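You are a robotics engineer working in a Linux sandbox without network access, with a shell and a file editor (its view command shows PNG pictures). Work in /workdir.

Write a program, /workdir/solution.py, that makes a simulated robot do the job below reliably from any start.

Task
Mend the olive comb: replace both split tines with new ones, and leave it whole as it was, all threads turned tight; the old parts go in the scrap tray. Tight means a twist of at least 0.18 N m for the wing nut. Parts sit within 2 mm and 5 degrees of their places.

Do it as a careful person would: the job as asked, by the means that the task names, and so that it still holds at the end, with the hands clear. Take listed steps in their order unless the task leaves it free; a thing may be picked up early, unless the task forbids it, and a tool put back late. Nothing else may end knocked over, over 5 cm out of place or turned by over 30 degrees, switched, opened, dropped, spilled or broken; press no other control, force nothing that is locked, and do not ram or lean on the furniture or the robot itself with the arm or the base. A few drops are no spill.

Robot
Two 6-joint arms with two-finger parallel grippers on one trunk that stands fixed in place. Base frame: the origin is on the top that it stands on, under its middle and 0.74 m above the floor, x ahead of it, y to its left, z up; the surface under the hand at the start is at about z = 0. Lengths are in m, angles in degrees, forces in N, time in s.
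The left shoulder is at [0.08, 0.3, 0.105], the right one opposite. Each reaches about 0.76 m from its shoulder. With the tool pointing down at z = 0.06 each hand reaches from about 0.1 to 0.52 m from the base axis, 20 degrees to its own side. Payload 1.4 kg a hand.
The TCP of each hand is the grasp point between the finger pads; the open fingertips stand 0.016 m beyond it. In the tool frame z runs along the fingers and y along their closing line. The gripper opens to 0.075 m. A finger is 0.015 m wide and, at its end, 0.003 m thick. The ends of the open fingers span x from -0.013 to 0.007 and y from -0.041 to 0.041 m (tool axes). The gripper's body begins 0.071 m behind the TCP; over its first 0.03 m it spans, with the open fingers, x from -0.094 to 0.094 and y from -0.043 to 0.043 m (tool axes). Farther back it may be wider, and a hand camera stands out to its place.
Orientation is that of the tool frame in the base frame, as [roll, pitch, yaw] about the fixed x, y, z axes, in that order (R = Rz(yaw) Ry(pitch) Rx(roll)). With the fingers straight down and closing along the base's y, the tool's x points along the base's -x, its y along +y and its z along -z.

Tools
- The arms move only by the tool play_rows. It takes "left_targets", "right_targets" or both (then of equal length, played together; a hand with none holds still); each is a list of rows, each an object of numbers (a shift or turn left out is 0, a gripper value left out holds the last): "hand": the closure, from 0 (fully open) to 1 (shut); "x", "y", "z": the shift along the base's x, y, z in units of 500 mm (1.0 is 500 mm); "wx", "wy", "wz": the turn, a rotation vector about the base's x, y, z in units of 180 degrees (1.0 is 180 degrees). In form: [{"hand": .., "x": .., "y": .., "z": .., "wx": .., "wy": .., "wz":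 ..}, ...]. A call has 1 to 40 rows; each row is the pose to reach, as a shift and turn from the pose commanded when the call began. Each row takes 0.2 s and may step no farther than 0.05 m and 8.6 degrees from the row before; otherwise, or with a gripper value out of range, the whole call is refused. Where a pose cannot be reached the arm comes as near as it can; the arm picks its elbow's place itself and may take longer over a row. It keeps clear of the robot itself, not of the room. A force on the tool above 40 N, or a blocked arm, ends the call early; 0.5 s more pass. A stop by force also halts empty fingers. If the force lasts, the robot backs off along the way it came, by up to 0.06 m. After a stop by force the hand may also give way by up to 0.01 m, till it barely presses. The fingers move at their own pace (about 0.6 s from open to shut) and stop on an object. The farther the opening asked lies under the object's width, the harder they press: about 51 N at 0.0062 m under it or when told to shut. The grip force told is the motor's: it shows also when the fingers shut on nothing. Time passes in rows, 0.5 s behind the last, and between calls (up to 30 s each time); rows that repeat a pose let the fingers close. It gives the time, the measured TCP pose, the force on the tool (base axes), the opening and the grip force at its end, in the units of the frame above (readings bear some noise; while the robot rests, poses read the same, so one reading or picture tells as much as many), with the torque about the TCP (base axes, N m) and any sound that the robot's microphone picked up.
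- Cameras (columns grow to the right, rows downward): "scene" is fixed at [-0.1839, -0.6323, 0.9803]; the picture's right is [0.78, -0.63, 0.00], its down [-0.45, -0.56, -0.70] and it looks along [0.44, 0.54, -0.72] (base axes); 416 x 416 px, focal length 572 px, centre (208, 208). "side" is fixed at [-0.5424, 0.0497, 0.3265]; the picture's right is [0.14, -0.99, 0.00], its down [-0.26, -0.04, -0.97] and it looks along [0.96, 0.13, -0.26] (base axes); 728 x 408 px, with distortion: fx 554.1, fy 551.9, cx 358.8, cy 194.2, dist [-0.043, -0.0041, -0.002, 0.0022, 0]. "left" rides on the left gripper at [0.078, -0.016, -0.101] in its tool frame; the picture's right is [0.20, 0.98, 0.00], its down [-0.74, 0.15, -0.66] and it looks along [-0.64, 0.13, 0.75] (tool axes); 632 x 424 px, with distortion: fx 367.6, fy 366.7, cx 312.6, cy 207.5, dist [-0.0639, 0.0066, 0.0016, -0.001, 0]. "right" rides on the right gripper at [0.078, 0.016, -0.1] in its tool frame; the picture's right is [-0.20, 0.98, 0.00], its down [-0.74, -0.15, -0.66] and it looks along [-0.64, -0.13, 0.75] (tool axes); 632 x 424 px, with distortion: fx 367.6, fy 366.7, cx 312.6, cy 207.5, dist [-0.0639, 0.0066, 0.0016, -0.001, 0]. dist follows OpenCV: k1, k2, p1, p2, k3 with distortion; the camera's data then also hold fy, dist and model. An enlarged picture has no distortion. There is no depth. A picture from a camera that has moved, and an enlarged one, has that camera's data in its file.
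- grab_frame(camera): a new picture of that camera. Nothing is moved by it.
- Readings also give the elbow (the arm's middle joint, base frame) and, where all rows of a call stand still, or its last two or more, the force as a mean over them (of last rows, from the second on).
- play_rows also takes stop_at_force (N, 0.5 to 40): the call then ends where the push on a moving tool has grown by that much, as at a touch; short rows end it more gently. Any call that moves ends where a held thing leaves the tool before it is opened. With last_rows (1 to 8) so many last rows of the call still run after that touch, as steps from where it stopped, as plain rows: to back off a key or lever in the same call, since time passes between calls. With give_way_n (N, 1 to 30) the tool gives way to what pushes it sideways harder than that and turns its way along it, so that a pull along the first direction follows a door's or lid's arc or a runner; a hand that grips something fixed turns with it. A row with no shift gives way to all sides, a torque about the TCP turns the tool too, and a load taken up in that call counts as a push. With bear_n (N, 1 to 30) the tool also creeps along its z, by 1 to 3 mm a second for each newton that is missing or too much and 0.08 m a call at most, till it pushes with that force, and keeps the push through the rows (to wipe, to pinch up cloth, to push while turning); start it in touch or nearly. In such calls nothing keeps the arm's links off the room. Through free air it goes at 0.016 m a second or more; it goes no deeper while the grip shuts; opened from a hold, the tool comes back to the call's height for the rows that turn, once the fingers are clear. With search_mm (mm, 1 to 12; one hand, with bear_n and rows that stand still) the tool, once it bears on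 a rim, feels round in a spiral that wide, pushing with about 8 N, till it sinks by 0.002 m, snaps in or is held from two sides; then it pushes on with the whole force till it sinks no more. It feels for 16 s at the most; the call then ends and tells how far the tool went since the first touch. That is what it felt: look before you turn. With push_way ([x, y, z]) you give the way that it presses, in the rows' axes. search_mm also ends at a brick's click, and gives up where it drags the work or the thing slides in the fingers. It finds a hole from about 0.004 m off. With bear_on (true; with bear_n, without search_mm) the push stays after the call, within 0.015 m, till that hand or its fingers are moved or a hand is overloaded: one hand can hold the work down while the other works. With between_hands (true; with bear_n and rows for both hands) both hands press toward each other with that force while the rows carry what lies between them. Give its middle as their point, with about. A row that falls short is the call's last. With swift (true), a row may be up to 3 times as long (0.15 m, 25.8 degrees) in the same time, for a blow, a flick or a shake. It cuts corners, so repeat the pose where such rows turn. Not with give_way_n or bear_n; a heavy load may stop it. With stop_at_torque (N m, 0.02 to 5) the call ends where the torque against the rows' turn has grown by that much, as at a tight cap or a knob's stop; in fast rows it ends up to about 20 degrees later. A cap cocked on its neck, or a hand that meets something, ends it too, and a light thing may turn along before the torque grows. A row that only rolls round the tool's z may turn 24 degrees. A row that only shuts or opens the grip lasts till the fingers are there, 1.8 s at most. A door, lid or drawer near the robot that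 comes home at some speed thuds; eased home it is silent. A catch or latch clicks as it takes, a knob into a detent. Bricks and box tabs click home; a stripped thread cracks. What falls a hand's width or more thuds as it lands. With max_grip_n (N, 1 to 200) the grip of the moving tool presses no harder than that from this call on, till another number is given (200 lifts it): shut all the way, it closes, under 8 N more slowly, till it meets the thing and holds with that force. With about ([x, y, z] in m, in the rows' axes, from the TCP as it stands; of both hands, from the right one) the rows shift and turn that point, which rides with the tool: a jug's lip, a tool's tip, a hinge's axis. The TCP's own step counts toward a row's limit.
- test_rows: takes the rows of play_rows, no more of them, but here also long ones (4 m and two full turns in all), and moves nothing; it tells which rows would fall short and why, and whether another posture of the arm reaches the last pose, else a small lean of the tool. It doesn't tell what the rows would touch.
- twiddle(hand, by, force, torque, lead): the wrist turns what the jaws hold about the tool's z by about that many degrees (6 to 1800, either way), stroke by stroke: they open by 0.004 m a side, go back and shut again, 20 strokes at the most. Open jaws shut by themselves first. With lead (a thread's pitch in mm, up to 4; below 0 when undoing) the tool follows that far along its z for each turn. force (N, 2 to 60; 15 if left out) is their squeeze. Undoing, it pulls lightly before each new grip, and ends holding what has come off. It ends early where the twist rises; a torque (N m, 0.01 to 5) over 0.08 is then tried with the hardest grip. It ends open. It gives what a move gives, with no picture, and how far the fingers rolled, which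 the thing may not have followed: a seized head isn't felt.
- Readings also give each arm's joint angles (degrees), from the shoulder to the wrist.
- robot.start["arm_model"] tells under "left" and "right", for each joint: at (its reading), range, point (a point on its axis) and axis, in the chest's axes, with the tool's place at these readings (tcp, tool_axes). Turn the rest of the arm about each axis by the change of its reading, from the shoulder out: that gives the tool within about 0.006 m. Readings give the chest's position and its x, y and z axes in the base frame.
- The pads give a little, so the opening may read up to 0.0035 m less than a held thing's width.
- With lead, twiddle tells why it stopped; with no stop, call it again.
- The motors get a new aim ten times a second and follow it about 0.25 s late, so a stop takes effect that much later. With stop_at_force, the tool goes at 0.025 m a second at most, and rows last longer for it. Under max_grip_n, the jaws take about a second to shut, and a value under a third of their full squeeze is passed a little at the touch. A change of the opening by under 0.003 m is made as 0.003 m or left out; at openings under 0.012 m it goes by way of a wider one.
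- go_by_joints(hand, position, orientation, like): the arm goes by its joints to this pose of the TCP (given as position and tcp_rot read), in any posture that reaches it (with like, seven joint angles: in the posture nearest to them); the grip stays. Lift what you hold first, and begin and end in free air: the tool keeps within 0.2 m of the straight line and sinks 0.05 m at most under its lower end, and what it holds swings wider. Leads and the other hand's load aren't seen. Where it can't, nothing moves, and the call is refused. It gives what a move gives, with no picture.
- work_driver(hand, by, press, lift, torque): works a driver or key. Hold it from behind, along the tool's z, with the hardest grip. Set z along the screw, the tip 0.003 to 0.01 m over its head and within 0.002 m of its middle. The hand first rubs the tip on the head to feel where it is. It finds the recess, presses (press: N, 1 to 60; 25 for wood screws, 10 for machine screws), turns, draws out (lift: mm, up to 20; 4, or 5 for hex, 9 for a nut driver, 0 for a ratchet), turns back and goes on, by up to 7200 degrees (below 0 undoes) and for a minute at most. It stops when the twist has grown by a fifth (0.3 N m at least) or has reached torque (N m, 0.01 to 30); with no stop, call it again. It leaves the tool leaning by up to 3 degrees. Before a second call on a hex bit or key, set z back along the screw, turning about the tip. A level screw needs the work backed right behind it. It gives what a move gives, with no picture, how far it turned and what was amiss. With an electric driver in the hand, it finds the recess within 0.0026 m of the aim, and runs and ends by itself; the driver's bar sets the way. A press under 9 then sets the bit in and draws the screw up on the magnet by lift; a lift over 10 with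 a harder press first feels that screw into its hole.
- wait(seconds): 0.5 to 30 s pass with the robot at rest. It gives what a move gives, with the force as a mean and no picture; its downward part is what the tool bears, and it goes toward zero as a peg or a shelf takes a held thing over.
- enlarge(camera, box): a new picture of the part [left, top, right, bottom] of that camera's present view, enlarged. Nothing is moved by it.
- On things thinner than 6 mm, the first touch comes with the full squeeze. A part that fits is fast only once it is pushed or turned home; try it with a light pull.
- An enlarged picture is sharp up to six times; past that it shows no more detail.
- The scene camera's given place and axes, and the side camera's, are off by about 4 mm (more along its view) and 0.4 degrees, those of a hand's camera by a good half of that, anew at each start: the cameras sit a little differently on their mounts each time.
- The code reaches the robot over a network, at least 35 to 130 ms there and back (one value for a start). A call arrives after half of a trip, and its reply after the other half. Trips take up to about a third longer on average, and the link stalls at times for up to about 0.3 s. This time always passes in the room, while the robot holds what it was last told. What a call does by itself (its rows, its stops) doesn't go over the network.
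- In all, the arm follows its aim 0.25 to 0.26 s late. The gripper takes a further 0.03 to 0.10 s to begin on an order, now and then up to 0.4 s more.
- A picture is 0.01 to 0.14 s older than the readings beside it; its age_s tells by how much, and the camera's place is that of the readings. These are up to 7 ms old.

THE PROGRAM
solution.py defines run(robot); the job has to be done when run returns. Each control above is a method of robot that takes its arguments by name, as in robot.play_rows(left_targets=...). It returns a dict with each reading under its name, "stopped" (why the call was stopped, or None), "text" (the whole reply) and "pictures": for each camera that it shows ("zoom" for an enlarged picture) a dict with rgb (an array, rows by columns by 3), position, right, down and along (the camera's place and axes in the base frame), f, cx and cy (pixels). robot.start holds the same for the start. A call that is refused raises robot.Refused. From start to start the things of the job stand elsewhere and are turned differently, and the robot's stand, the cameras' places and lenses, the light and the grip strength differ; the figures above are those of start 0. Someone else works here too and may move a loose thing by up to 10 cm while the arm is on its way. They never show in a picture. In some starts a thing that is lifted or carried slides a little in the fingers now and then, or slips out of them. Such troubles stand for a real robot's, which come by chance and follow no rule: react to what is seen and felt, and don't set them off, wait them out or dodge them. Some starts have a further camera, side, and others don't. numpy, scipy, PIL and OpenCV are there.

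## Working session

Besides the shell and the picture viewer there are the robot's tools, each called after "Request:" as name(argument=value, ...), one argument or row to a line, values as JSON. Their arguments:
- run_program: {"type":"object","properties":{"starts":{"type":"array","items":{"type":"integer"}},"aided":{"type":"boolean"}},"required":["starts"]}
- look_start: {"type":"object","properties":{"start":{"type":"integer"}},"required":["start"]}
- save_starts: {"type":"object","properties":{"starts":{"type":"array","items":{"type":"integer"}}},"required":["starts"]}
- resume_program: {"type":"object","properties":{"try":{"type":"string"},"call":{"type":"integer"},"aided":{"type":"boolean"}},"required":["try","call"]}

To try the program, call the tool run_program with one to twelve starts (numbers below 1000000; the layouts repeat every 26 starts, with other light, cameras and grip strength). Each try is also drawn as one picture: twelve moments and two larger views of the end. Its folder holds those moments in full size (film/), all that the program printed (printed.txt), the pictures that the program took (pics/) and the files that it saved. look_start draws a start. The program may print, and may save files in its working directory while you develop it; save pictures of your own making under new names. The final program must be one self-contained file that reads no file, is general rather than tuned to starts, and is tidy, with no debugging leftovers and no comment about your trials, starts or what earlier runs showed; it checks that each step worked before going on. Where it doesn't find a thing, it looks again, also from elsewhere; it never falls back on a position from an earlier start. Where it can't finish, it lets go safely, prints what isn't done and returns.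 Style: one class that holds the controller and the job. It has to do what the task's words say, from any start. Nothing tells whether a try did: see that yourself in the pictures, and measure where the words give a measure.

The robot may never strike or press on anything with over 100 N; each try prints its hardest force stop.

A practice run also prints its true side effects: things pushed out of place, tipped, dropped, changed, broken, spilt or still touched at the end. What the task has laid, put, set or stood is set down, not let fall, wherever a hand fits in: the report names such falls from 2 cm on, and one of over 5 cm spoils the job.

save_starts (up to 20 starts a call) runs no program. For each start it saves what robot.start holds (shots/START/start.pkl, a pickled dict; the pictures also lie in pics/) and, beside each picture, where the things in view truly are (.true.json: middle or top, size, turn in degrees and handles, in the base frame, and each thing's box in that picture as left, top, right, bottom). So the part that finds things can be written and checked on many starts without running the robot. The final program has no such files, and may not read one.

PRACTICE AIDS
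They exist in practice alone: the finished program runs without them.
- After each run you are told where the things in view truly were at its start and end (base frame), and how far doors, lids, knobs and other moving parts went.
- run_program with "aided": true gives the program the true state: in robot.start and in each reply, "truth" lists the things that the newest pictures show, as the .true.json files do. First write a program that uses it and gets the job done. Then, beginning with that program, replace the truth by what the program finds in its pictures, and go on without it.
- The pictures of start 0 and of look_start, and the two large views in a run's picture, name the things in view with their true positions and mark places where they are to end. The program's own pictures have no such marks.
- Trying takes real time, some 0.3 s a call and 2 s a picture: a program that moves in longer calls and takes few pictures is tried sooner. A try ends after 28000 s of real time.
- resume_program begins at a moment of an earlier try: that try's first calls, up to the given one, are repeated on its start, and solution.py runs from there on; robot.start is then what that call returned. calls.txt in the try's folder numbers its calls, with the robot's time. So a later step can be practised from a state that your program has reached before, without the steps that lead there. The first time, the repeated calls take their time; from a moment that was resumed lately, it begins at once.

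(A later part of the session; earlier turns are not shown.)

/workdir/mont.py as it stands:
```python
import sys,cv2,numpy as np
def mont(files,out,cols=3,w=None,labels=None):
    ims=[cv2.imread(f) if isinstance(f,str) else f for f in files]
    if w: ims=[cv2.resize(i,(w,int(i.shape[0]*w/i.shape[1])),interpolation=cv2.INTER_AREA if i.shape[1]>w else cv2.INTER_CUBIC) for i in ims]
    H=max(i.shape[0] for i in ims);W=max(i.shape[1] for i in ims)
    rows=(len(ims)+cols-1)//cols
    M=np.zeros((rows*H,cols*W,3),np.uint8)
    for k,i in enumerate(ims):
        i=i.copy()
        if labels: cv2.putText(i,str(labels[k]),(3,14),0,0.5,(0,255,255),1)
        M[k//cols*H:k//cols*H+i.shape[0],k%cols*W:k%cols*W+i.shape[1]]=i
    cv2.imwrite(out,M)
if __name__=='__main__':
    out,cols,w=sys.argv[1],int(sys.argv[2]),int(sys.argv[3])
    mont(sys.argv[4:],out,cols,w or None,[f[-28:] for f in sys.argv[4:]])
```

```bash
cd /workdir; ls -R runs/003_start25; head -30 runs/003_start25/printed.txt | cut -c1-400; cat runs/003_start25/calls.txt; cd runs/003_start25; python3 ../../mont.py ../../v/a.png 3 620 leaf1.png leaf2.png leaf3.png comb1.png comb2.png block.png
```

```text
runs/003_start25:
block.png
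calls.txt
comb1.png
comb2.png
film
film.png
leaf.png
leaf1.png
leaf2.png
leaf3.png
pics
printed.txt
solution.py

runs/003_start25/film:
00_0s.png
01_0s.png
02_0s.png
03_0s.png
04_0s.png
05_0s.png
06_2s.png
07_2s.png
08_2s.png
09_2s.png
10_2s.png
11_2s.png

runs/003_start25/pics:
000_left.json
000_left.png
000_right.json
000_right.png
000_scene.json
000_scene.png
000_side.json
000_side.png
001_zoom.json
001_zoom.png
002_zoom.json
002_zoom.png
003_zoom.json
003_zoom.png
004_zoom.json
004_zoom.png
005_zoom.json
005_zoom.png
006_zoom.json
006_zoom.png
007_zoom.json
007_zoom.png
008_left.json
008_left.png
leaf {'position': array([0.2417, 0.5246, 1.0709]), 'right': array([-0.9493, -0.3143,  0.    ]), 'down': array([-0.296 ,  0.894 , -0.3363]), 'along': array([ 0.1057, -0.3192, -0.9418]), 'f': 996.4, 'cx': 336.6, 'cy': 393.3, 'age_s': 0.035, 'rgb': (416, 416, 3)} None 0.38379979133605957
1.89 times; it has an f, cx and cy of its own
leaf1 {'position': array([0.2417, 0.5246, 1.0709]), 'right': array([-0.9493, -0.3143,  0.    ]), 'down': array([-0.296 ,  0.894 , -0.3363]), 'along': array([ 0.1057, -0.3192, -0.9418]), 'f': 1992.7, 'cx': 673.2, 'cy': 729.9, 'age_s': 0.022, 'rgb': (416, 416, 3)} None 0.3350636959075928
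3.78 times; it has an f, cx and cy of its own
leaf2 {'position': array([0.2417, 0.5246, 1.0709]), 'right': array([-0.9493, -0.3143,  0.    ]), 'down': array([-0.296 ,  0.894 , -0.3363]), 'along': array([ 0.1057, -0.3192, -0.9418]), 'f': 1992.7, 'cx': 370.6, 'cy': 786.6, 'age_s': 0.042, 'rgb': (416, 416, 3)} None 0.29407167434692383
3.78 times; it has an f, cx and cy of its own
leaf3 {'position': array([0.2417, 0.5246, 1.0709]), 'right': array([-0.9493, -0.3143,  0.    ]), 'down': array([-0.296 ,  0.894 , -0.3363]), 'along': array([ 0.1057, -0.3192, -0.9418]), 'f': 2192.0, 'cx': 615.7, 'cy': 511.7, 'age_s': 0.052, 'rgb': (416, 416, 3)} None 0.285977840423584
4.16 times; it has an f, cx and cy of its own
comb1 {'position': array([0.2417, 0.5246, 1.0709]), 'right': array([-0.9493, -0.3143,  0.    ]), 'down': array([-0.296 ,  0.894 , -0.3363]), 'along': array([ 0.1057, -0.3192, -0.9418]), 'f': 2740.0, 'cx': 483.6, 'cy': 41.6, 'age_s': 0.049, 'rgb': (416, 416, 3)} None 0.2835578918457031
5.20 times; it has an f, cx and cy of its own
comb2 {'position': array([0.2417, 0.5246, 1.0709]), 'right': array([-0.9493, -0.3143,  0.    ]), 'down': array([-0.296 ,  0.894 , -0.3363]), 'along': array([ 0.1057, -0.3192, -0.9418]), 'f': 2740.0, 'cx': 93.6, 'cy': -10.4, 'age_s': 0.026, 'rgb': (416, 416, 3)} None 0.30929017066955566
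5.20 times; it has an f, cx and cy of its own
block {'position': array([0.2417, 0.5246, 1.0709]), 'right': array([-0.9493, -0.3143,  0.    ]), 'down': array([-0.296 ,  0.894 , -0.3363]), 'along': array([ 0.1057, -0.3192, -0.9418]), 'f': 3131.4, 'cx': 998.4, 'cy': -219.9, 'age_s': 0.046, 'rgb': (416, 416, 3)} None 0.32691335678100586
5.94 times; it has an f, cx and cy of its own
dict_keys(['stopped', 'text', 'taken', 'pictures']) taken
dict_keys(['stopped', 'text', 'time_s', 'left_position', 'left_tcp_rot', 'left_ft_force', 'left_ft_torque', 'left_gripper_width', 'left_grasp_force', 'left_joint angles', 'left_elbow', 'left hand out of reach, approached as far as the arm can', 'right_position', 'right_tcp_rot', 'right_ft_force', 'right_ft_torque', 'right_gripper_width', 'right_grasp_force', 'right_joint angles', 'right_elbow', "l
left_position: [0.1871, 0.6256, 0.1614]
left_tcp_rot: [179.5, -0.1, -179.6]
left_ft_force: [-2.9, -5.5, -2.9]
left_ft_torque: [0.03, -0.03, 0.01]
left_gripper_width: 0.075
left_grasp_force: 0.1
left_joint angles: [-62.2, 22.2, 0.0, 69.7, 87.8, 90.3, -61.8]
left_elbow: [0.1161, 0.406, 0.35]
left hand out of reach, approached as far as the arm can: row 2 (row 2: joint 4 at its end (1 is at the shoulder); short by 0.009 m and 0.0 degrees)
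right_position: [0.3058, -0.2957, 0.1252]
right_tcp_rot: [179.5, -1.1, -179.9]
right_ft_force: [-0.7, 0.1, 0.4]
right_ft_torque: [0.02, -0.01, 0.01]
right_gripper_width: 0.075
1 0.1 s enlarge
2 0.2 s enlarge
3 0.3 s enlarge
4 0.4 s enlarge
5 0.6 s enlarge
6 0.7 s enlarge
7 0.8 s enlarge
8 0.9 s grab_frame
9 2.1 s play_rows
10 2.2 s test_rows
```

View /workdir/v/a.png

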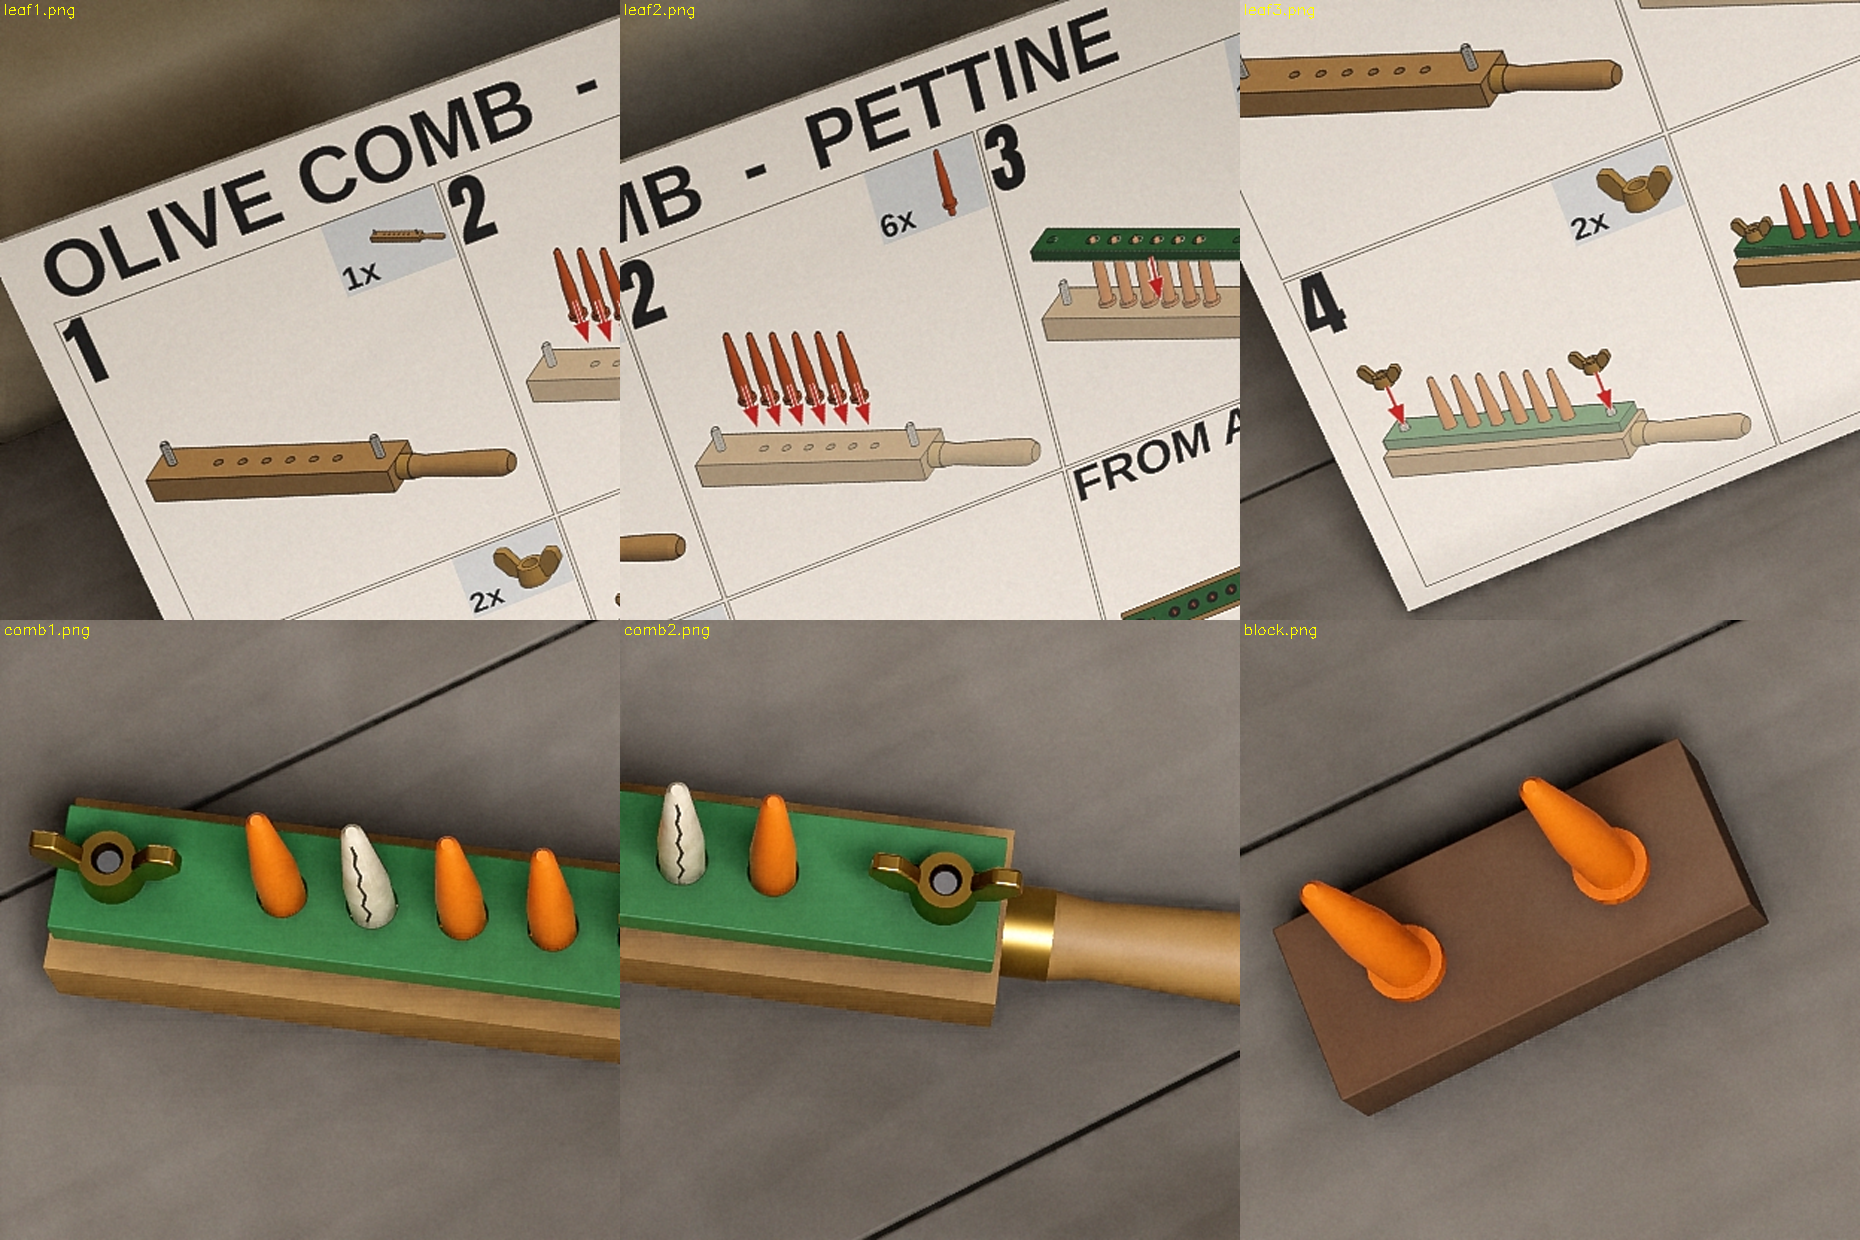

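```bash
cd /workdir; cat > solution.py <<'E'
import numpy as np, cv2, time, pickle
def run(robot):
    log=[]
    def rec(tag,r):
        log.append((tag,{k:v for k,v in r.items() if k not in('pictures','text')}))
    def mv(tag,rows,**k):
        r=robot.play_rows(left_targets=rows,**k); rec((tag,rows),r); return r
    rec(('start',None),robot.start)
    r=robot.go_by_joints(hand='left',position=[0.36,0.30,0.11],orientation=[180,0,180]); rec(('gbj',None),r); print(r['text'])
    r=robot.wait(seconds=1); rec(('wait',None),r)
    for ax in 'xyz':
        for sgn,n in((1,10),(-1,20),(1,10)):
            for i in range(n): mv(ax,[{ax:sgn*0.0015/0.5}])
    for ax in ('wx','wy','wz'):
        for sgn,n in((1,6),(-1,12),(1,6)):
            for i in range(n): mv(ax,[{ax:sgn*0.7/180}])
    r=robot.wait(seconds=3); rec(('wait',None),r)
    pickle.dump(log,open('log.pkl','wb'))
E
```

```text
(no output)
```

Request:
run_program(
  starts=[4],
)

```text
start 4: the program ran to its end; ended at 154 s after 195 calls; force stops 0; side effects: none; picture: runs/004_start4/film.png
truly, at the start (base frame, m): olive comb middle [0.329, 0.002, 0.026], turned -93.0 degrees; tine middle [0.336, 0.119, 0.058], turned -93.0 degrees; tine middle [0.275, 0.265, 0.054], turned -90.0 degrees; tine middle [0.333, 0.072, 0.058], turned -93.0 degrees; tine middle [0.331, 0.048, 0.058], turned -93.0 degrees; tine middle [0.275, 0.215, 0.054], turned -90.0 degrees; tine middle [0.329, 0.0, 0.058], turned -93.0 degrees; keeper bar middle [0.332, 0.06, 0.036], turned -93.0 degrees; wing nut middle [0.338, 0.164, 0.053], turned -93.0 degrees; wing nut middle [0.326, -0.045, 0.053], turned -93.0 degrees; split tine middle [0.334, 0.096, 0.058], turned -93.0 degrees; split tine middle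 [0.33, 0.024, 0.058], turned -93.0 degrees; scrap tray top [0.35, -0.386, 0.004], turned -85.0 degrees; scrap tray middle [0.35, -0.386, 0.014], turned -85.0 degrees; leaflet middle [0.554, -0.053, 0.133], turned -102.0 degrees
truly, at the end (base frame, m): olive comb middle [0.329, 0.002, 0.026], turned -93.0 degrees; tine middle [0.336, 0.119, 0.058], turned -93.0 degrees; tine middle [0.275, 0.265, 0.054], turned -90.0 degrees; tine middle [0.333, 0.072, 0.058], turned -93.0 degrees; tine middle [0.331, 0.048, 0.058], turned -93.0 degrees; tine middle [0.275, 0.215, 0.054], turned -90.0 degrees; tine middle [0.329, 0.0, 0.058], turned -93.0 degrees; keeper bar middle [0.332, 0.06, 0.036], turned -93.0 degrees; wing nut middle [0.338, 0.164, 0.053], turned -93.0 degrees; wing nut middle [0.326, -0.045, 0.053], turned -93.0 degrees; split tine middle [0.334, 0.096, 0.058], turned -93.0 degrees; split tine middle [0.33, 0.024, 0.058], turned -93.0 degrees; scrap tray top [0.35, -0.386, 0.004], turned -85.0 degrees; scrap tray middle [0.35, -0.386, 0.014], turned -85.0 degrees; leaflet middle [0.554, -0.053, 0.133], turned -102.0 degrees
time_s: 0.9
left_position: [0.3617, 0.2974, 0.1088]
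left_tcp_rot: [-179.9, -0.3, 180.0]
left_ft_force: [5.7, -0.7, 1.0]
left_ft_torque: [-0.01, 0.06, 0.02]
left_gripper_width: 0.0749
left_grasp_force: 0.2
left_joint angles: [0.4, 16.5, 0.0, 89.4, 74.4, 89.9, 0.4]
left_elbow: [0.155, 0.2989, 0.3579]
right_position: [0.3972, -0.2959, 0.12]
right_tcp_rot: [179.7, -1.7, 179.9]
right_ft_force: [0.9, -0.1, 0.1]
right_ft_torque: [0.01, 0.01, 0.01]
right_gripper_width: 0.0749
right_grasp_force: 0.1
right_joint angles: [0.5, 26.2, 0.0, 73.6, 81.8, 89.7, 0.5]
right_elbow: [0.197, -0.2989, 0.3419]
chest position: [0.0001, -0.0001, 0.1051]
chest axes: [[1.0, 0.0, 0.0], [0.0, 1.0, 0.0], [0.0, 0.0, 1.0]]
```

```bash
cd /workdir; cat > an1.py <<'E'
import pickle,numpy as np
np.set_printoptions(precision=1,suppress=True,linewidth=200)
L=pickle.load(open('runs/004_start4/log.pkl','rb'))
c=np.zeros(6)
for k,((tag,rows),r) in enumerate(L):
    if rows:
        for i,a in enumerate(['x','y','z','wx','wy','wz']): c[i]+=rows[-1].get(a,0)*(500 if i<3 else 180)
    p=(np.array(r['left_position'])-[.36,.3,.11])*1000
    o=(np.array(r['left_tcp_rot'])-[180,0,180]+180)%360-180
    if k%2==0 or k<3: print(tag,c[c!=0].round(1)[np.abs(c[c!=0])>1e-6],p,o,np.array(r['left_joint angles'])[[0,1,3,4,5,6]],r['left_ft_force'])
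E
python3 an1.py
```

```text
start [] [36.4 -4.8  5. ] [ 0.4 -1.1 -0.1] [ 0.6 25.3 76.  79.8 89.6  0.5] [0.0, -0.5, 0.0]
gbj [] [ 1.7 -2.6 -1.2] [ 0.1 -0.3  0. ] [ 0.4 16.5 89.4 74.4 89.9  0.4] [5.7, -0.7, 1.0]
wait [] [ 1.  -2.4 -1.8] [ 0.1 -0.5  0. ] [ 0.4 16.5 89.6 74.5 89.9  0.3] [3.1, -0.2, 1.4]
x [3.] [ 1.  -2.1 -1.9] [ 0.1 -0.5  0. ] [ 0.3 16.5 89.5 74.5 89.9  0.3] [-1.0, -0.3, -1.1]
x [6.] [ 5.  -1.4  1.6] [0.2 0.2 0. ] [ 0.2 16.7 88.4 74.7 89.8  0.2] [-1.5, -1.0, 0.0]
x [9.] [ 8.5 -1.   2.4] [0.1 0.2 0. ] [ 0.1 17.5 87.1 75.1 89.9  0.1] [-5.7, -0.8, -2.1]
x [12.] [10.3 -1.1  1.3] [0.1 0.1 0. ] [ 0.1 18.  86.7 75.1 89.9  0.1] [-3.2, -0.3, -1.6]
x [15.] [13.4 -1.   0.6] [0.1 0.2 0. ] [ 0.1 18.7 86.  75.1 89.9  0.1] [-3.0, 0.0, -1.2]
x [12.] [13.2 -1.   0.7] [0.1 0.2 0. ] [ 0.1 18.6 86.  75.2 89.9  0.1] [1.2, -0.3, -0.1]
x [9.] [10.  -1.2 -1.6] [ 0.1 -0.5  0. ] [ 0.1 18.6 86.7 75.2 89.9  0.1] [2.3, -0.9, 0.2]
x [6.] [ 7.2 -1.  -1.5] [ 0.1 -0.5  0. ] [ 0.1 17.9 87.6 75.  89.9  0.1] [2.7, -0.6, 0.6]
x [3.] [ 4.6 -1.  -1.4] [ 0.1 -0.6  0. ] [ 0.1 17.4 88.4 74.9 89.9  0.1] [3.0, -0.7, 1.1]
x [] [ 0.7 -0.8 -1.1] [ 0.1 -0.5  0. ] [ 0.1 16.4 89.5 74.6 89.9  0. ] [1.0, -1.1, 0.6]
x [-3.] [-1.9 -0.6 -1.2] [ 0.1 -0.5  0. ] [ 0.  15.9 90.1 74.5 89.9  0. ] [3.0, 0.1, 0.0]
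x [-6.] [-5.2 -0.6 -1.8] [ 0.1 -0.6  0. ] [ 0.  15.2 91.1 74.2 89.9  0. ] [3.5, -0.9, 1.1]
x [-9.] [-8.4 -0.8 -1.6] [ 0.1 -0.6  0. ] [ 0.1 14.6 92.  74.1 89.9  0.1] [3.7, -0.8, 0.7]
x [-12.] [-10.7  -0.2  -3.1] [ 0.1 -0.6  0. ] [ 0.  14.  93.1 73.5 89.9  0. ] [2.5, -0.6, 0.2]
x [-15.] [-13.9  -0.6  -1.6] [ 0.1 -0.4 -0.1] [ 0.1 13.1 93.8 73.5 89.9  0. ] [3.6, -0.4, 1.1]
x [-12.] [-13.8  -0.8  -1.3] [ 0.1 -0.4 -0.1] [ 0.1 13.1 93.7 73.6 89.9  0. ] [-2.4, 0.4, -1.7]
x [-9.] [-10.4   0.    1. ] [0.1 0.2 0. ] [ 0.  13.3 92.8 73.7 89.9  0. ] [-3.7, -0.6, -2.3]
x [-6.] [-8.5 -0.1  0.7] [0.1 0.1 0. ] [ 0.  13.8 92.3 73.8 89.9  0. ] [-2.6, 0.4, -1.4]
x [-3.] [-5.3 -0.1 -0.1] [0.1 0.  0. ] [ 0.  14.7 91.5 73.9 89.9 -0.1] [-5.4, -0.1, -2.2]
x [] [-1.2 -0.4  0.8] [0.1 0.1 0. ] [ 0.  15.4 90.2 74.2 89.9  0. ] [-5.2, -0.1, -2.1]
y [3.] [-1.   1.6  0.7] [0.1 0.2 0.1] [-0.3 15.4 90.3 74.1 89.9 -0.3] [-1.8, -0.7, -0.4]
y [6.] [-1.1  3.8  0.3] [0.1 0.1 0. ] [-0.7 15.5 90.2 74.2 89.9 -0.7] [-5.6, -0.5, -1.3]
y [9.] [-1.1  8.1  0.4] [0.1 0.1 0. ] [-1.4 15.5 90.3 74.1 89.9 -1.4] [-1.6, -0.7, -0.8]
y [12.] [-0.9 10.4  1. ] [0.1 0.1 0.1] [-1.8 15.5 90.1 74.3 89.9 -1.7] [-2.7, 0.4, -0.7]
y [15.] [-0.9 13.7  1. ] [0.1 0.2 0.1] [-2.3 15.5 90.1 74.2 89.9 -2.3] [-0.1, -0.7, 0.9]
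y [12.] [-0.7 12.4  0.8] [ 0.1  0.2 -0.1] [-2.1 15.5 90.1 74.3 89.9 -2.2] [-1.9, 1.0, -0.4]
y [9.] [-0.6 11.3  1.1] [0.1 0.1 0. ] [-1.9 15.5 90.1 74.3 89.9 -2. ] [-3.6, 0.2, -1.9]
y [6.] [-0.6  7.4  1.1] [0.1 0.2 0. ] [-1.3 15.5 90.1 74.3 89.9 -1.3] [-0.5, 1.5, 0.6]
y [3.] [-0.5  5.   0.9] [ 0.1  0.2 -0.1] [-0.9 15.5 90.1 74.3 89.9 -1. ] [-1.0, 1.2, -0.7]
y [] [-0.7  0.5  1. ] [ 0.1  0.1 -0.1] [-0.2 15.5 90.1 74.3 89.9 -0.3] [-1.2, 1.6, -0.5]
y [-3.] [-0.6 -2.1  0.7] [ 0.1  0.1 -0.1] [ 0.3 15.5 90.1 74.3 89.9  0.2] [-1.4, 1.1, -1.6]
y [-6.] [-0.4 -5.   0.9] [ 0.1  0.2 -0.1] [ 0.8 15.5 90.1 74.3 89.9  0.7] [0.2, 0.2, 0.3]
y [-9.] [-0.7 -6.3  1. ] [ 0.1  0.1 -0.1] [ 1.  15.5 90.1 74.3 89.9  0.9] [-2.1, -0.2, -0.4]
y [-12.] [ -0.6 -10.1   0.8] [ 0.1  0.2 -0.1] [ 1.6 15.5 90.1 74.3 89.9  1.6] [-0.1, -0.2, 0.2]
y [-15.] [ -0.6 -13.9   0.8] [ 0.1  0.2 -0.1] [ 2.3 15.5 90.1 74.2 89.9  2.2] [0.5, 0.3, 0.0]
y [-12.] [ -0.4 -12.8   0.8] [0.1 0.2 0.1] [ 2.1 15.5 90.1 74.2 89.9  2.1] [-0.5, -0.4, 0.5]
y [-9.] [ -0.4 -10.2   0.8] [0.1 0.2 0.1] [ 1.7 15.5 90.1 74.2 89.9  1.7] [-0.7, -0.9, -0.6]
y [-6.] [-0.3 -7.1  0.8] [0.1 0.2 0.1] [ 1.1 15.5 90.1 74.1 89.9  1.2] [-0.1, 0.1, -0.2]
y [-3.] [-0.5 -4.6  0.8] [0.1 0.2 0. ] [ 0.7 15.5 90.1 74.2 89.9  0.7] [-0.5, -0.7, -0.4]
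y [] [-0.4 -1.6  0.8] [0.1 0.2 0.1] [ 0.2 15.5 90.1 74.2 89.9  0.2] [0.4, -0.1, -0.6]
z [3.] [-1.8 -1.4  1.7] [ 0.1 -0.2  0. ] [ 0.2 15.5 89.9 74.7 89.9  0.2] [-1.9, 0.3, -1.3]
z [6.] [-1.3 -1.4  3.9] [ 0.1 -0.1  0. ] [ 0.2 15.5 89.4 75.2 89.9  0.2] [-2.5, -0.4, -1.6]
z [9.] [-1.3 -1.3  8.8] [ 0.1 -0.1  0. ] [ 0.2 15.6 88.3 76.2 89.9  0.2] [-4.9, -0.3, -1.9]
z [12.] [-1.7 -1.5 10.8] [ 0.1 -0.1  0. ] [ 0.2 15.5 87.9 76.8 89.9  0.2] [-1.9, -0.7, -1.0]
z [15.] [-2.4 -1.3 14.1] [ 0.1 -0.3  0. ] [ 0.2 15.5 87.2 77.6 89.9  0.2] [-1.1, -0.6, -1.7]
z [12.] [-0.9 -1.2 13.5] [0.1 0.  0. ] [ 0.1 15.5 87.2 77.2 89.9  0.1] [-0.2, -1.5, 0.5]
z [9.] [-1.2 -1.2 10.7] [0.1 0.  0. ] [ 0.2 15.5 87.9 76.6 89.9  0.1] [1.6, -1.2, 0.7]
z [6.] [ 0.7 -1.1 10.1] [0.1 0.4 0. ] [ 0.1 15.5 87.9 76.2 89.9  0.1] [0.8, -0.1, 0.7]
z [3.] [ 0.8 -1.3  6.8] [0.1 0.4 0. ] [ 0.2 15.5 88.7 75.4 89.9  0.1] [0.9, -0.1, 0.9]
z [] [ 1.2 -1.1  3.7] [0.1 0.5 0. ] [ 0.1 15.5 89.3 74.6 89.9  0.1] [0.1, -0.2, 0.9]
z [-3.] [ 0.5 -1.7  1.4] [ 0.1  0.4 -0.1] [ 0.2 15.5 89.9 74.2 89.9  0.1] [0.2, 0.5, 0.7]
z [-6.] [-0.1 -1.3 -1.1] [0.1 0.3 0. ] [ 0.2 15.5 90.5 73.6 89.9  0.1] [0.5, -1.0, 1.5]
z [-9.] [ 0.6 -1.7 -5.6] [ 0.1  0.5 -0.1] [ 0.2 15.5 91.5 72.5 89.9  0.1] [2.1, 0.0, 2.1]
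z [-12.] [ 0.5 -1.6 -9.6] [0.1 0.4 0. ] [ 0.2 15.6 92.3 71.7 89.9  0.2] [1.3, -0.1, 0.8]
z [-15.] [  1.3  -1.5 -11.9] [0.1 0.6 0. ] [ 0.2 15.7 92.7 71.  89.9  0.2] [0.0, 0.1, 0.4]
z [-12.] [  0.4  -1.1 -11.8] [0.1 0.4 0. ] [ 0.1 15.7 92.7 71.3 89.9  0.1] [-2.5, -0.8, -0.3]
z [-9.] [-0.8 -0.9 -9.3] [0.1 0.  0. ] [ 0.1 15.7 92.2 72.1 89.9  0.1] [-0.5, -0.8, -1.1]
z [-6.] [-1.2 -1.2 -6.7] [ 0.1 -0.1  0. ] [ 0.1 15.7 91.6 72.8 89.9  0.1] [-1.5, -1.8, -1.4]
z [-3.] [-1.1 -0.7 -4.1] [ 0.1 -0.1  0. ] [ 0.1 15.7 91.  73.4 89.9  0.1] [-2.7, -0.7, -2.0]
z [] [-1.4 -1.3 -1.7] [ 0.1 -0.3 -0.1] [ 0.2 15.7 90.5 74.1 89.9  0.1] [-1.7, 0.1, -1.0]
wx [1.4] [-0.8 -0.3 -0.9] [-0.9 -0.1 -0.2] [ 0.5 15.7 90.3 74.1 90.9  0.3] [0.0, 1.2, -0.3]
wx [2.8] [-1.3 -0.5 -0.6] [-2.6 -0.2  0.1] [ 1.3 15.7 90.2 74.3 92.5  1.4] [-1.8, -0.4, -0.8]
wx [4.2] [-0.9 -0.9 -0.5] [-4.1  0.   0. ] [ 2.1 15.7 90.2 74.2 94.   2.1] [-0.4, 0.4, 0.7]
wx [2.8] [-0.7 -0.7 -0.7] [-3.1  0.   0.3] [ 1.6 15.7 90.2 74.2 93.1  1.8] [-0.4, -0.7, -0.1]
wx [1.4] [-0.6 -0.9 -0.6] [-1.9  0.  -0.2] [ 1.1 15.7 90.2 74.1 91.9  0.9] [0.8, -0.1, 1.0]
wx [] [-0.6 -1.1 -0.7] [-0.3  0.  -0.1] [ 0.3 15.7 90.2 74.1 90.3  0.2] [0.0, -0.8, 0.2]
wx [-1.4] [-0.8 -0.6 -0.6] [ 0.9 -0.1  0.1] [-0.3 15.7 90.2 74.1 89.1 -0.2] [0.2, -1.3, 0.8]
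wx [-2.8] [-1.4 -0.6 -0.6] [ 2.5 -0.2  0.2] [-1.1 15.7 90.2 74.3 87.5 -0.9] [-2.0, -0.6, -1.5]
wx [-4.2] [-0.9  0.2 -0.6] [ 3.8 -0.1  0.3] [-1.9 15.7 90.2 74.2 86.2 -1.6] [-2.0, 0.1, -0.5]
wx [-2.8] [-0.7  0.7 -0.7] [3.1 0.  0. ] [-1.6 15.7 90.2 74.1 86.9 -1.6] [-0.1, 0.8, -0.4]
wx [-1.4] [-1.1  0.4 -0.6] [ 1.9 -0.1 -0.2] [-0.9 15.7 90.2 74.2 88.1 -1.1] [1.0, 1.6, 0.0]
wx [] [-1.5  1.  -0.2] [ 0.2 -0.3  0.1] [-0.3 15.8 90.1 74.4 89.8 -0.2] [-5.5, 0.6, -2.1]
wy [1.4] [-0.7  1.1  0.5] [ 0.2 -1.3  0.1] [-0.3 16.8 88.8 75.7 89.8 -0.1] [-2.6, 0.4, -0.5]
wy [2.8] [-1.   0.5  0.1] [ 0.1 -2.4  0.1] [-0.1 17.9 87.7 76.8 89.9  0. ] [-2.9, 0.3, -1.3]
wy [4.2] [-1.4  0.1  0.5] [ 0.1 -3.7  0.2] [-0.1 19.  86.4 78.3 89.9  0.1] [-4.3, 1.7, -1.5]
wy [2.8] [ 0.7  0.2 -0.7] [ 0.1 -3.2  0.2] [-0.1 19.  86.6 77.6 89.9  0.1] [2.8, 0.6, 0.4]
wy [1.4] [ 0.6  0.6 -2.6] [ 0.1 -1.8  0.2] [-0.2 17.6 88.5 75.7 89.9  0. ] [4.7, 0.6, 0.7]
wy [] [-0.3  0.8 -2. ] [ 0.1 -0.7  0.2] [-0.2 16.4 89.8 74.5 89.9  0. ] [2.8, -0.6, 0.1]
wy [-1.4] [ 0.4  0.4 -2.3] [0.1 0.8 0. ] [-0.2 15.1 91.2 72.9 89.9 -0.1] [2.7, -0.2, 0.5]
wy [-2.8] [ 0.4  0.9 -2.6] [0.1 2.  0.2] [-0.2 14.  92.5 71.5 89.9  0. ] [2.7, 0.3, 1.4]
wy [-4.2] [ 0.8  1.  -1.9] [0.1 3.5 0.1] [-0.2 12.7 93.7 70.1 89.9 -0.1] [2.3, -0.5, 1.8]
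wy [-2.8] [-1.3  0.5 -0.1] [0.  2.9 0.1] [-0.1 12.8 93.3 71.  90.  -0.1] [-5.2, 0.3, -2.1]
wy [-1.4] [-0.9  0.5  0.1] [0.1 1.6 0.1] [-0.2 14.2 91.7 72.6 89.9 -0.1] [-4.0, 0.5, -1.8]
wy [] [-0.7  0.6  1.1] [0.  0.5 0.1] [-0.1 15.2 90.5 73.9 90.   0. ] [-0.8, 0.4, 0.1]
wz [1.4] [-1.2  0.4  0.8] [ 0.  -0.1  1.1] [-0.2 15.6 90.  74.4 90.   0.9] [-3.3, 1.0, -0.8]
wz [2.8] [-0.8 -0.3  0.8] [0.1 0.  2.5] [-0.3 15.6 90.  74.4 89.9  2.2] [-1.5, -0.6, -0.2]
wz [4.2] [-0.7 -0.5  0.8] [0.1 0.  3.6] [-0.4 15.6 90.  74.4 89.9  3.2] [-2.0, 0.1, -0.3]
wz [2.8] [-0.7 -0.5  0.8] [0.1 0.  3.1] [-0.4 15.6 90.  74.4 89.9  2.7] [-1.5, -1.1, -0.5]
wz [1.4] [-0.9  0.   0.9] [0.1 0.  1.6] [-0.3 15.6 90.  74.4 89.9  1.4] [-1.5, -0.1, -0.2]
wz [] [-0.4  0.6  1.1] [0.1 0.1 0.6] [-0.2 15.6 90.  74.3 89.9  0.3] [2.9, 0.2, 1.1]
wz [-1.4] [-0.4  1.   1. ] [ 0.1  0.1 -0.9] [-0.1 15.6 89.9 74.3 89.9 -1. ] [-0.6, 0.4, 1.1]
wz [-2.8] [-0.2  1.6  1. ] [ 0.1  0.1 -2.4] [ 0.  15.6 90.  74.3 89.9 -2.4] [0.2, 0.7, 0.3]
wz [-4.2] [-0.1  1.3  1. ] [ 0.1  0.1 -3.6] [ 0.2 15.6 90.  74.3 89.9 -3.4] [2.6, 0.5, 1.5]
wz [-2.8] [-0.5  0.6  0.9] [ 0.1  0.1 -3. ] [ 0.2 15.6 90.  74.3 89.9 -2.8] [1.3, 0.6, 1.2]
wz [-1.4] [-0.5 -0.3  0.9] [ 0.1  0.1 -1.5] [ 0.2 15.6 90.  74.3 89.9 -1.3] [0.0, 0.0, 0.0]
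wz [] [-0.5  0.   0.9] [ 0.1  0.1 -0.3] [ 0.  15.6 90.  74.3 89.9 -0.4] [-0.4, -1.0, -0.6]
```

```bash
cd /workdir; cat > an2.py <<'E'
import pickle,numpy as np
from scipy.spatial.transform import Rotation as Ro
np.set_printoptions(precision=4,suppress=True,linewidth=200)
for s in (0,6,12,18):
  d=pickle.load(open(f'shots/{s}/start.pkl','rb'))
  for h in('left','right'):
    m=d['arm_model'][h]
    P=np.array(m['point']);A=np.array(m['axis']);at=np.array(m['at'])
    # go back to zero readings, outermost first
    idx=[0,1,3,4,5,6]
    zero=np.array([0,0,0,90,0,90,0.])
    T=np.eye(4);T[:3,:3]=np.array(m['tool_axes']).T;T[:3,3]=m['tcp']
    G=np.eye(4);Pz=[];Az=[]
    for j in idx:
        Pz.append(G[:3,:3]@P[j]+G[:3,3]);Az.append(G[:3,:3]@A[j])
        R=Ro.from_rotvec(A[j]/np.linalg.norm(A[j])*np.radians(zero[j]-at[j])).as_matrix()
        E=np.eye(4);E[:3,:3]=R;E[:3,3]=P[j]-R@P[j];G=G@E
    print(s,h,np.array(Pz).ravel(),'\n   ',np.array(Az).round(3).ravel(),'\n   ',(G@T)[:3].ravel())
    Rr=Ro.from_euler('xyz',d[h+'_tcp_rot'],degrees=True).as_matrix();p=d['pictures'][h]
    print('    cam',Rr.T@(p['position']-d[h+'_position']),Rr.T@p['right'],Rr.T@p['along'],p['f'],p['fy'],p['cx'],p['cy'],p['dist'],p['rgb'].shape)
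E
python3 an2.py; python3 - <<'E'
import pickle
for s in range(26):
    d=pickle.load(open(f'/workdir/shots/{s}/start.pkl','rb'))
    print(s,[(c,p['rgb'].shape[:2],p['f'],p['position'].round(2).tolist() if c in('scene','side') else '') for c,p in d['pictures'].items() if c!='right'])
E
```

```text
0 left [ 0.06    0.3    -0.0409  0.08    0.3     0.      0.08    0.2999  0.2641  0.325   0.3     0.3241  0.399   0.3     0.3636  0.4343  0.3     0.3241] 
    [ 0.  0. -1. -0.  1.  0. -0.  1. -0. -0.  1. -0. -0. -0.  1. -1. -0. -0.] 
    [ 0.0001 -0.      1.      0.5653  0.0001  1.      0.      0.3    -1.      0.      0.0001  0.2801]
    cam [ 0.0789 -0.0162 -0.101 ] [0.2023 0.9793 0.0001] [-0.6436  0.1329  0.7537] 367.6 366.7 312.6 207.5 [-0.0639  0.0066  0.0016 -0.001   0.    ] (424, 632, 3)
0 right [ 0.06   -0.3    -0.0409  0.08   -0.3     0.      0.08   -0.3     0.264   0.3249 -0.3     0.3241  0.3989 -0.3     0.3636  0.4342 -0.3     0.3241] 
    [ 0.  0.  1.  0.  1.  0.  0.  1. -0.  0.  1. -0.  0. -0. -1.  1. -0.  0.] 
    [ 0.0001  0.0001  1.      0.5652 -0.0001  1.     -0.0001 -0.3    -1.     -0.      0.0002  0.2802]
    cam [ 0.078   0.0162 -0.1016] [-0.2038  0.979   0.0009] [-0.6432 -0.1345  0.7538] 367.6 366.7 312.6 207.5 [-0.0639  0.0066  0.0016 -0.001   0.    ] (424, 632, 3)
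6 left [ 0.06    0.3    -0.0409  0.08    0.3     0.      0.08    0.3     0.264   0.325   0.3     0.324   0.399   0.2999  0.3634  0.4343  0.3     0.324 ] 
    [ 0.  0. -1.  0.  1.  0.  0.  1.  0.  0.  1.  0.  0. -0.  1. -1.  0.  0.] 
    [-0.0001  0.      1.      0.5653  0.      1.     -0.0001  0.2999 -1.      0.0001 -0.0001  0.2799]
    cam [ 0.0789 -0.0163 -0.1008] [0.2024 0.9793 0.0006] [-0.6439  0.1326  0.7535] 367.6 366.7 312.6 207.5 [-0.0639  0.0066  0.0016 -0.001   0.    ] (424, 632, 3)
6 right [ 0.06   -0.3    -0.0409  0.08   -0.2999  0.      0.08   -0.3     0.264   0.325  -0.2999  0.324   0.399  -0.3     0.3636  0.4342 -0.3     0.324 ] 
    [ 0.  0.  1.  0.  1.  0.  0.  1. -0.  0.  1.  0. -0. -0. -1.  1. -0. -0.] 
    [ 0.      0.0001  1.      0.5653 -0.0001  1.     -0.     -0.3    -1.     -0.     -0.      0.28  ]
    cam [ 0.0779  0.016  -0.1013] [-0.2039  0.9791 -0.0003] [-0.6436 -0.1339  0.7535] 367.6 366.7 312.6 207.5 [-0.0639  0.0066  0.0016 -0.001   0.    ] (424, 632, 3)
12 left [ 0.06    0.3    -0.0409  0.08    0.3     0.      0.08    0.2999  0.264   0.3249  0.2999  0.3241  0.3989  0.3     0.3636  0.4342  0.3     0.3241] 
    [ 0.  0. -1.  0.  1.  0.  0.  1.  0.  0.  1.  0. -0.  0.  1. -1.  0. -0.] 
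    [ 0.      0.0002  1.      0.5653 -0.      1.     -0.0002  0.2999 -1.      0.      0.0001  0.2801]
    cam [ 0.079  -0.0164 -0.1011] [ 0.2029  0.9792 -0.0011] [-0.643   0.1341  0.7541] 367.6 366.7 312.6 207.5 [-0.0639  0.0066  0.0016 -0.001   0.    ] (424, 632, 3)
12 right [ 0.06   -0.3    -0.0409  0.08   -0.3    -0.      0.08   -0.3     0.264   0.325  -0.3     0.3241  0.3991 -0.3     0.3635  0.4343 -0.3     0.3241] 
    [ 0.  0.  1. -0.  1.  0. -0.  1.  0. -0.  1.  0.  0. -0. -1.  1.  0.  0.] 
    [ 0.0001 -0.      1.      0.5653 -0.0001  1.      0.     -0.3    -1.     -0.0001  0.0001  0.2801]
    cam [ 0.0779  0.0161 -0.1016] [-0.2034  0.9791  0.0001] [-0.6429 -0.1337  0.7542] 367.6 366.7 312.6 207.5 [-0.0639  0.0066  0.0016 -0.001   0.    ] (424, 632, 3)
18 left [ 0.06    0.3    -0.0409  0.08    0.3     0.      0.08    0.3     0.264   0.325   0.3     0.3241  0.399   0.3     0.3636  0.4343  0.3     0.324 ] 
    [ 0.  0. -1.  0.  1.  0.  0.  1.  0.  0.  1.  0. -0.  0.  1. -1.  0. -0.] 
    [ 0.      0.      1.      0.5654 -0.      1.     -0.      0.3    -1.     -0.      0.      0.2801]
    cam [ 0.0792 -0.0165 -0.1012] [ 0.2058  0.9785 -0.0007] [-0.643   0.1358  0.7537] 367.6 366.7 312.6 207.5 [-0.0639  0.0066  0.0016 -0.001   0.    ] (424, 632, 3)
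18 right [ 0.06   -0.3    -0.0409  0.08   -0.3     0.      0.08   -0.3     0.264   0.325  -0.3     0.324   0.399  -0.3001  0.3636  0.4343 -0.3     0.324 ] 
    [ 0.  0.  1.  0.  1.  0.  0.  1. -0.  0.  1.  0.  0.  0. -1.  1. -0.  0.] 
    [ 0.0001  0.0001  1.      0.5653  0.0001  1.     -0.0001 -0.3001 -1.      0.0001  0.0001  0.2801]
    cam [ 0.0778  0.016  -0.1017] [-0.2004  0.9796 -0.0005] [-0.6431 -0.1312  0.7544] 367.6 366.7 312.6 207.5 [-0.0639  0.0066  0.0016 -0.001   0.    ] (424, 632, 3)
0 [('scene', (416, 416), 571.5, [-0.18, -0.63, 0.98]), ('left', (424, 632), 367.6, ''), ('side', (408, 728), 554.1, [-0.54, 0.05, 0.33])]
1 [('scene', (416, 416), 418.2, [0.03, -0.02, 1.02]), ('left', (424, 632), 367.6, ''), ('side', (408, 728), 554.1, [-0.25, -0.86, 0.99])]
2 [('scene', (416, 416), 502.8, [-0.15, 0.02, 1.38]), ('left', (424, 632), 367.6, ''), ('side', (408, 728), 429.0, [0.33, -0.95, 0.67])]
3 [('scene', (416, 416), 571.5, [0.35, 0.29, 1.34]), ('left', (424, 632), 367.6, ''), ('side', (408, 728), 554.1, [-0.66, -0.11, 0.8])]
4 [('scene', (416, 416), 478.8, [0.08, 0.11, 0.98]), ('left', (424, 632), 367.6, ''), ('side', (408, 728), 554.1, [-0.59, -1.14, 0.99])]
5 [('scene', (416, 416), 470.4, [0.18, 0.28, 0.98]), ('left', (424, 632), 367.6, ''), ('side', (408, 728), 554.1, [0.62, 0.81, 0.62])]
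6 [('scene', (416, 416), 477.9, [0.46, -0.25, 1.01]), ('left', (424, 632), 367.6, ''), ('side', (408, 728), 554.1, [1.23, -0.62, 1.45])]
7 [('scene', (416, 416), 571.5, [0.18, -0.23, 1.4]), ('left', (424, 632), 367.6, ''), ('side', (408, 728), 554.1, [-0.42, -0.68, 0.92])]
8 [('scene', (416, 416), 435.4, [0.24, 0.36, 0.98]), ('left', (424, 632), 367.6, ''), ('side', (408, 728), 554.1, [0.92, 0.43, 0.75])]
9 [('scene', (416, 416), 431.7, [0.15, 0.27, 1.0]), ('left', (424, 632), 367.6, ''), ('side', (408, 728), 554.1, [-1.23, 0.19, 1.58])]
10 [('scene', (416, 416), 571.5, [0.47, -0.2, 1.36]), ('left', (424, 632), 367.6, ''), ('side', (408, 728), 554.1, [-0.78, 0.17, 0.67])]
11 [('scene', (416, 416), 466.7, [-0.04, 0.03, 0.98]), ('left', (424, 632), 367.6, ''), ('side', (408, 728), 554.1, [-0.41, -0.9, 0.8])]
12 [('scene', (416, 416), 522.6, [0.14, 0.49, 1.02]), ('left', (424, 632), 367.6, ''), ('side', (408, 728), 554.1, [0.49, 0.9, 0.76])]
13 [('scene', (416, 416), 464.2, [0.41, -0.13, 1.05]), ('left', (424, 632), 367.6, ''), ('side', (408, 728), 554.1, [0.2, 1.09, 0.42])]
14 [('scene', (416, 416), 459.5, [0.6, -0.32, 0.96]), ('left', (424, 632), 367.6, ''), ('side', (408, 728), 415.9, [1.16, -0.4, 0.59])]
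15 [('scene', (416, 416), 396.7, [0.57, -0.42, 1.01]), ('left', (424, 632), 367.6, ''), ('side', (408, 728), 466.8, [-0.04, -0.36, 0.87])]
16 [('scene', (416, 416), 401.2, [0.11, -0.21, 1.03]), ('left', (424, 632), 367.6, ''), ('side', (408, 728), 554.1, [-0.35, 0.24, 0.6])]
17 [('scene', (416, 416), 481.6, [0.32, -0.21, 0.96]), ('left', (424, 632), 367.6, ''), ('side', (408, 728), 554.1, [0.36, 1.32, 0.37])]
18 [('scene', (416, 416), 571.5, [0.25, 0.69, 1.43]), ('left', (424, 632), 367.6, ''), ('side', (408, 728), 554.1, [0.52, 0.87, 0.88])]
19 [('scene', (416, 416), 450.6, [0.05, -0.17, 1.03]), ('left', (424, 632), 367.6, ''), ('side', (408, 728), 554.1, [-0.3, 0.3, 0.81])]
20 [('scene', (416, 416), 537.4, [-0.14, 0.07, 1.34]), ('left', (424, 632), 367.6, ''), ('side', (408, 728), 554.1, [-0.52, -0.73, 0.92])]
21 [('scene', (416, 416), 436.5, [0.31, 0.24, 1.46]), ('left', (424, 632), 367.6, ''), ('side', (408, 728), 554.1, [-1.03, -0.97, 0.45])]
22 [('scene', (416, 416), 571.5, [-0.07, 0.33, 1.29]), ('left', (424, 632), 367.6, ''), ('side', (408, 728), 474.7, [-0.3, -0.19, 0.62])]
23 [('scene', (416, 416), 454.9, [0.01, -0.08, 1.04]), ('left', (424, 632), 367.6, ''), ('side', (408, 728), 554.1, [-0.06, 0.76, 1.04])]
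24 [('scene', (416, 416), 418.2, [0.4, 0.02, 1.02]), ('left', (424, 632), 367.6, ''), ('side', (408, 728), 554.1, [0.32, 1.22, 0.85])]
25 [('scene', (416, 416), 526.9, [0.24, 0.52, 1.07]), ('left', (424, 632), 367.6, ''), ('side', (408, 728), 554.1, [0.54, 0.98, 0.68])]
```

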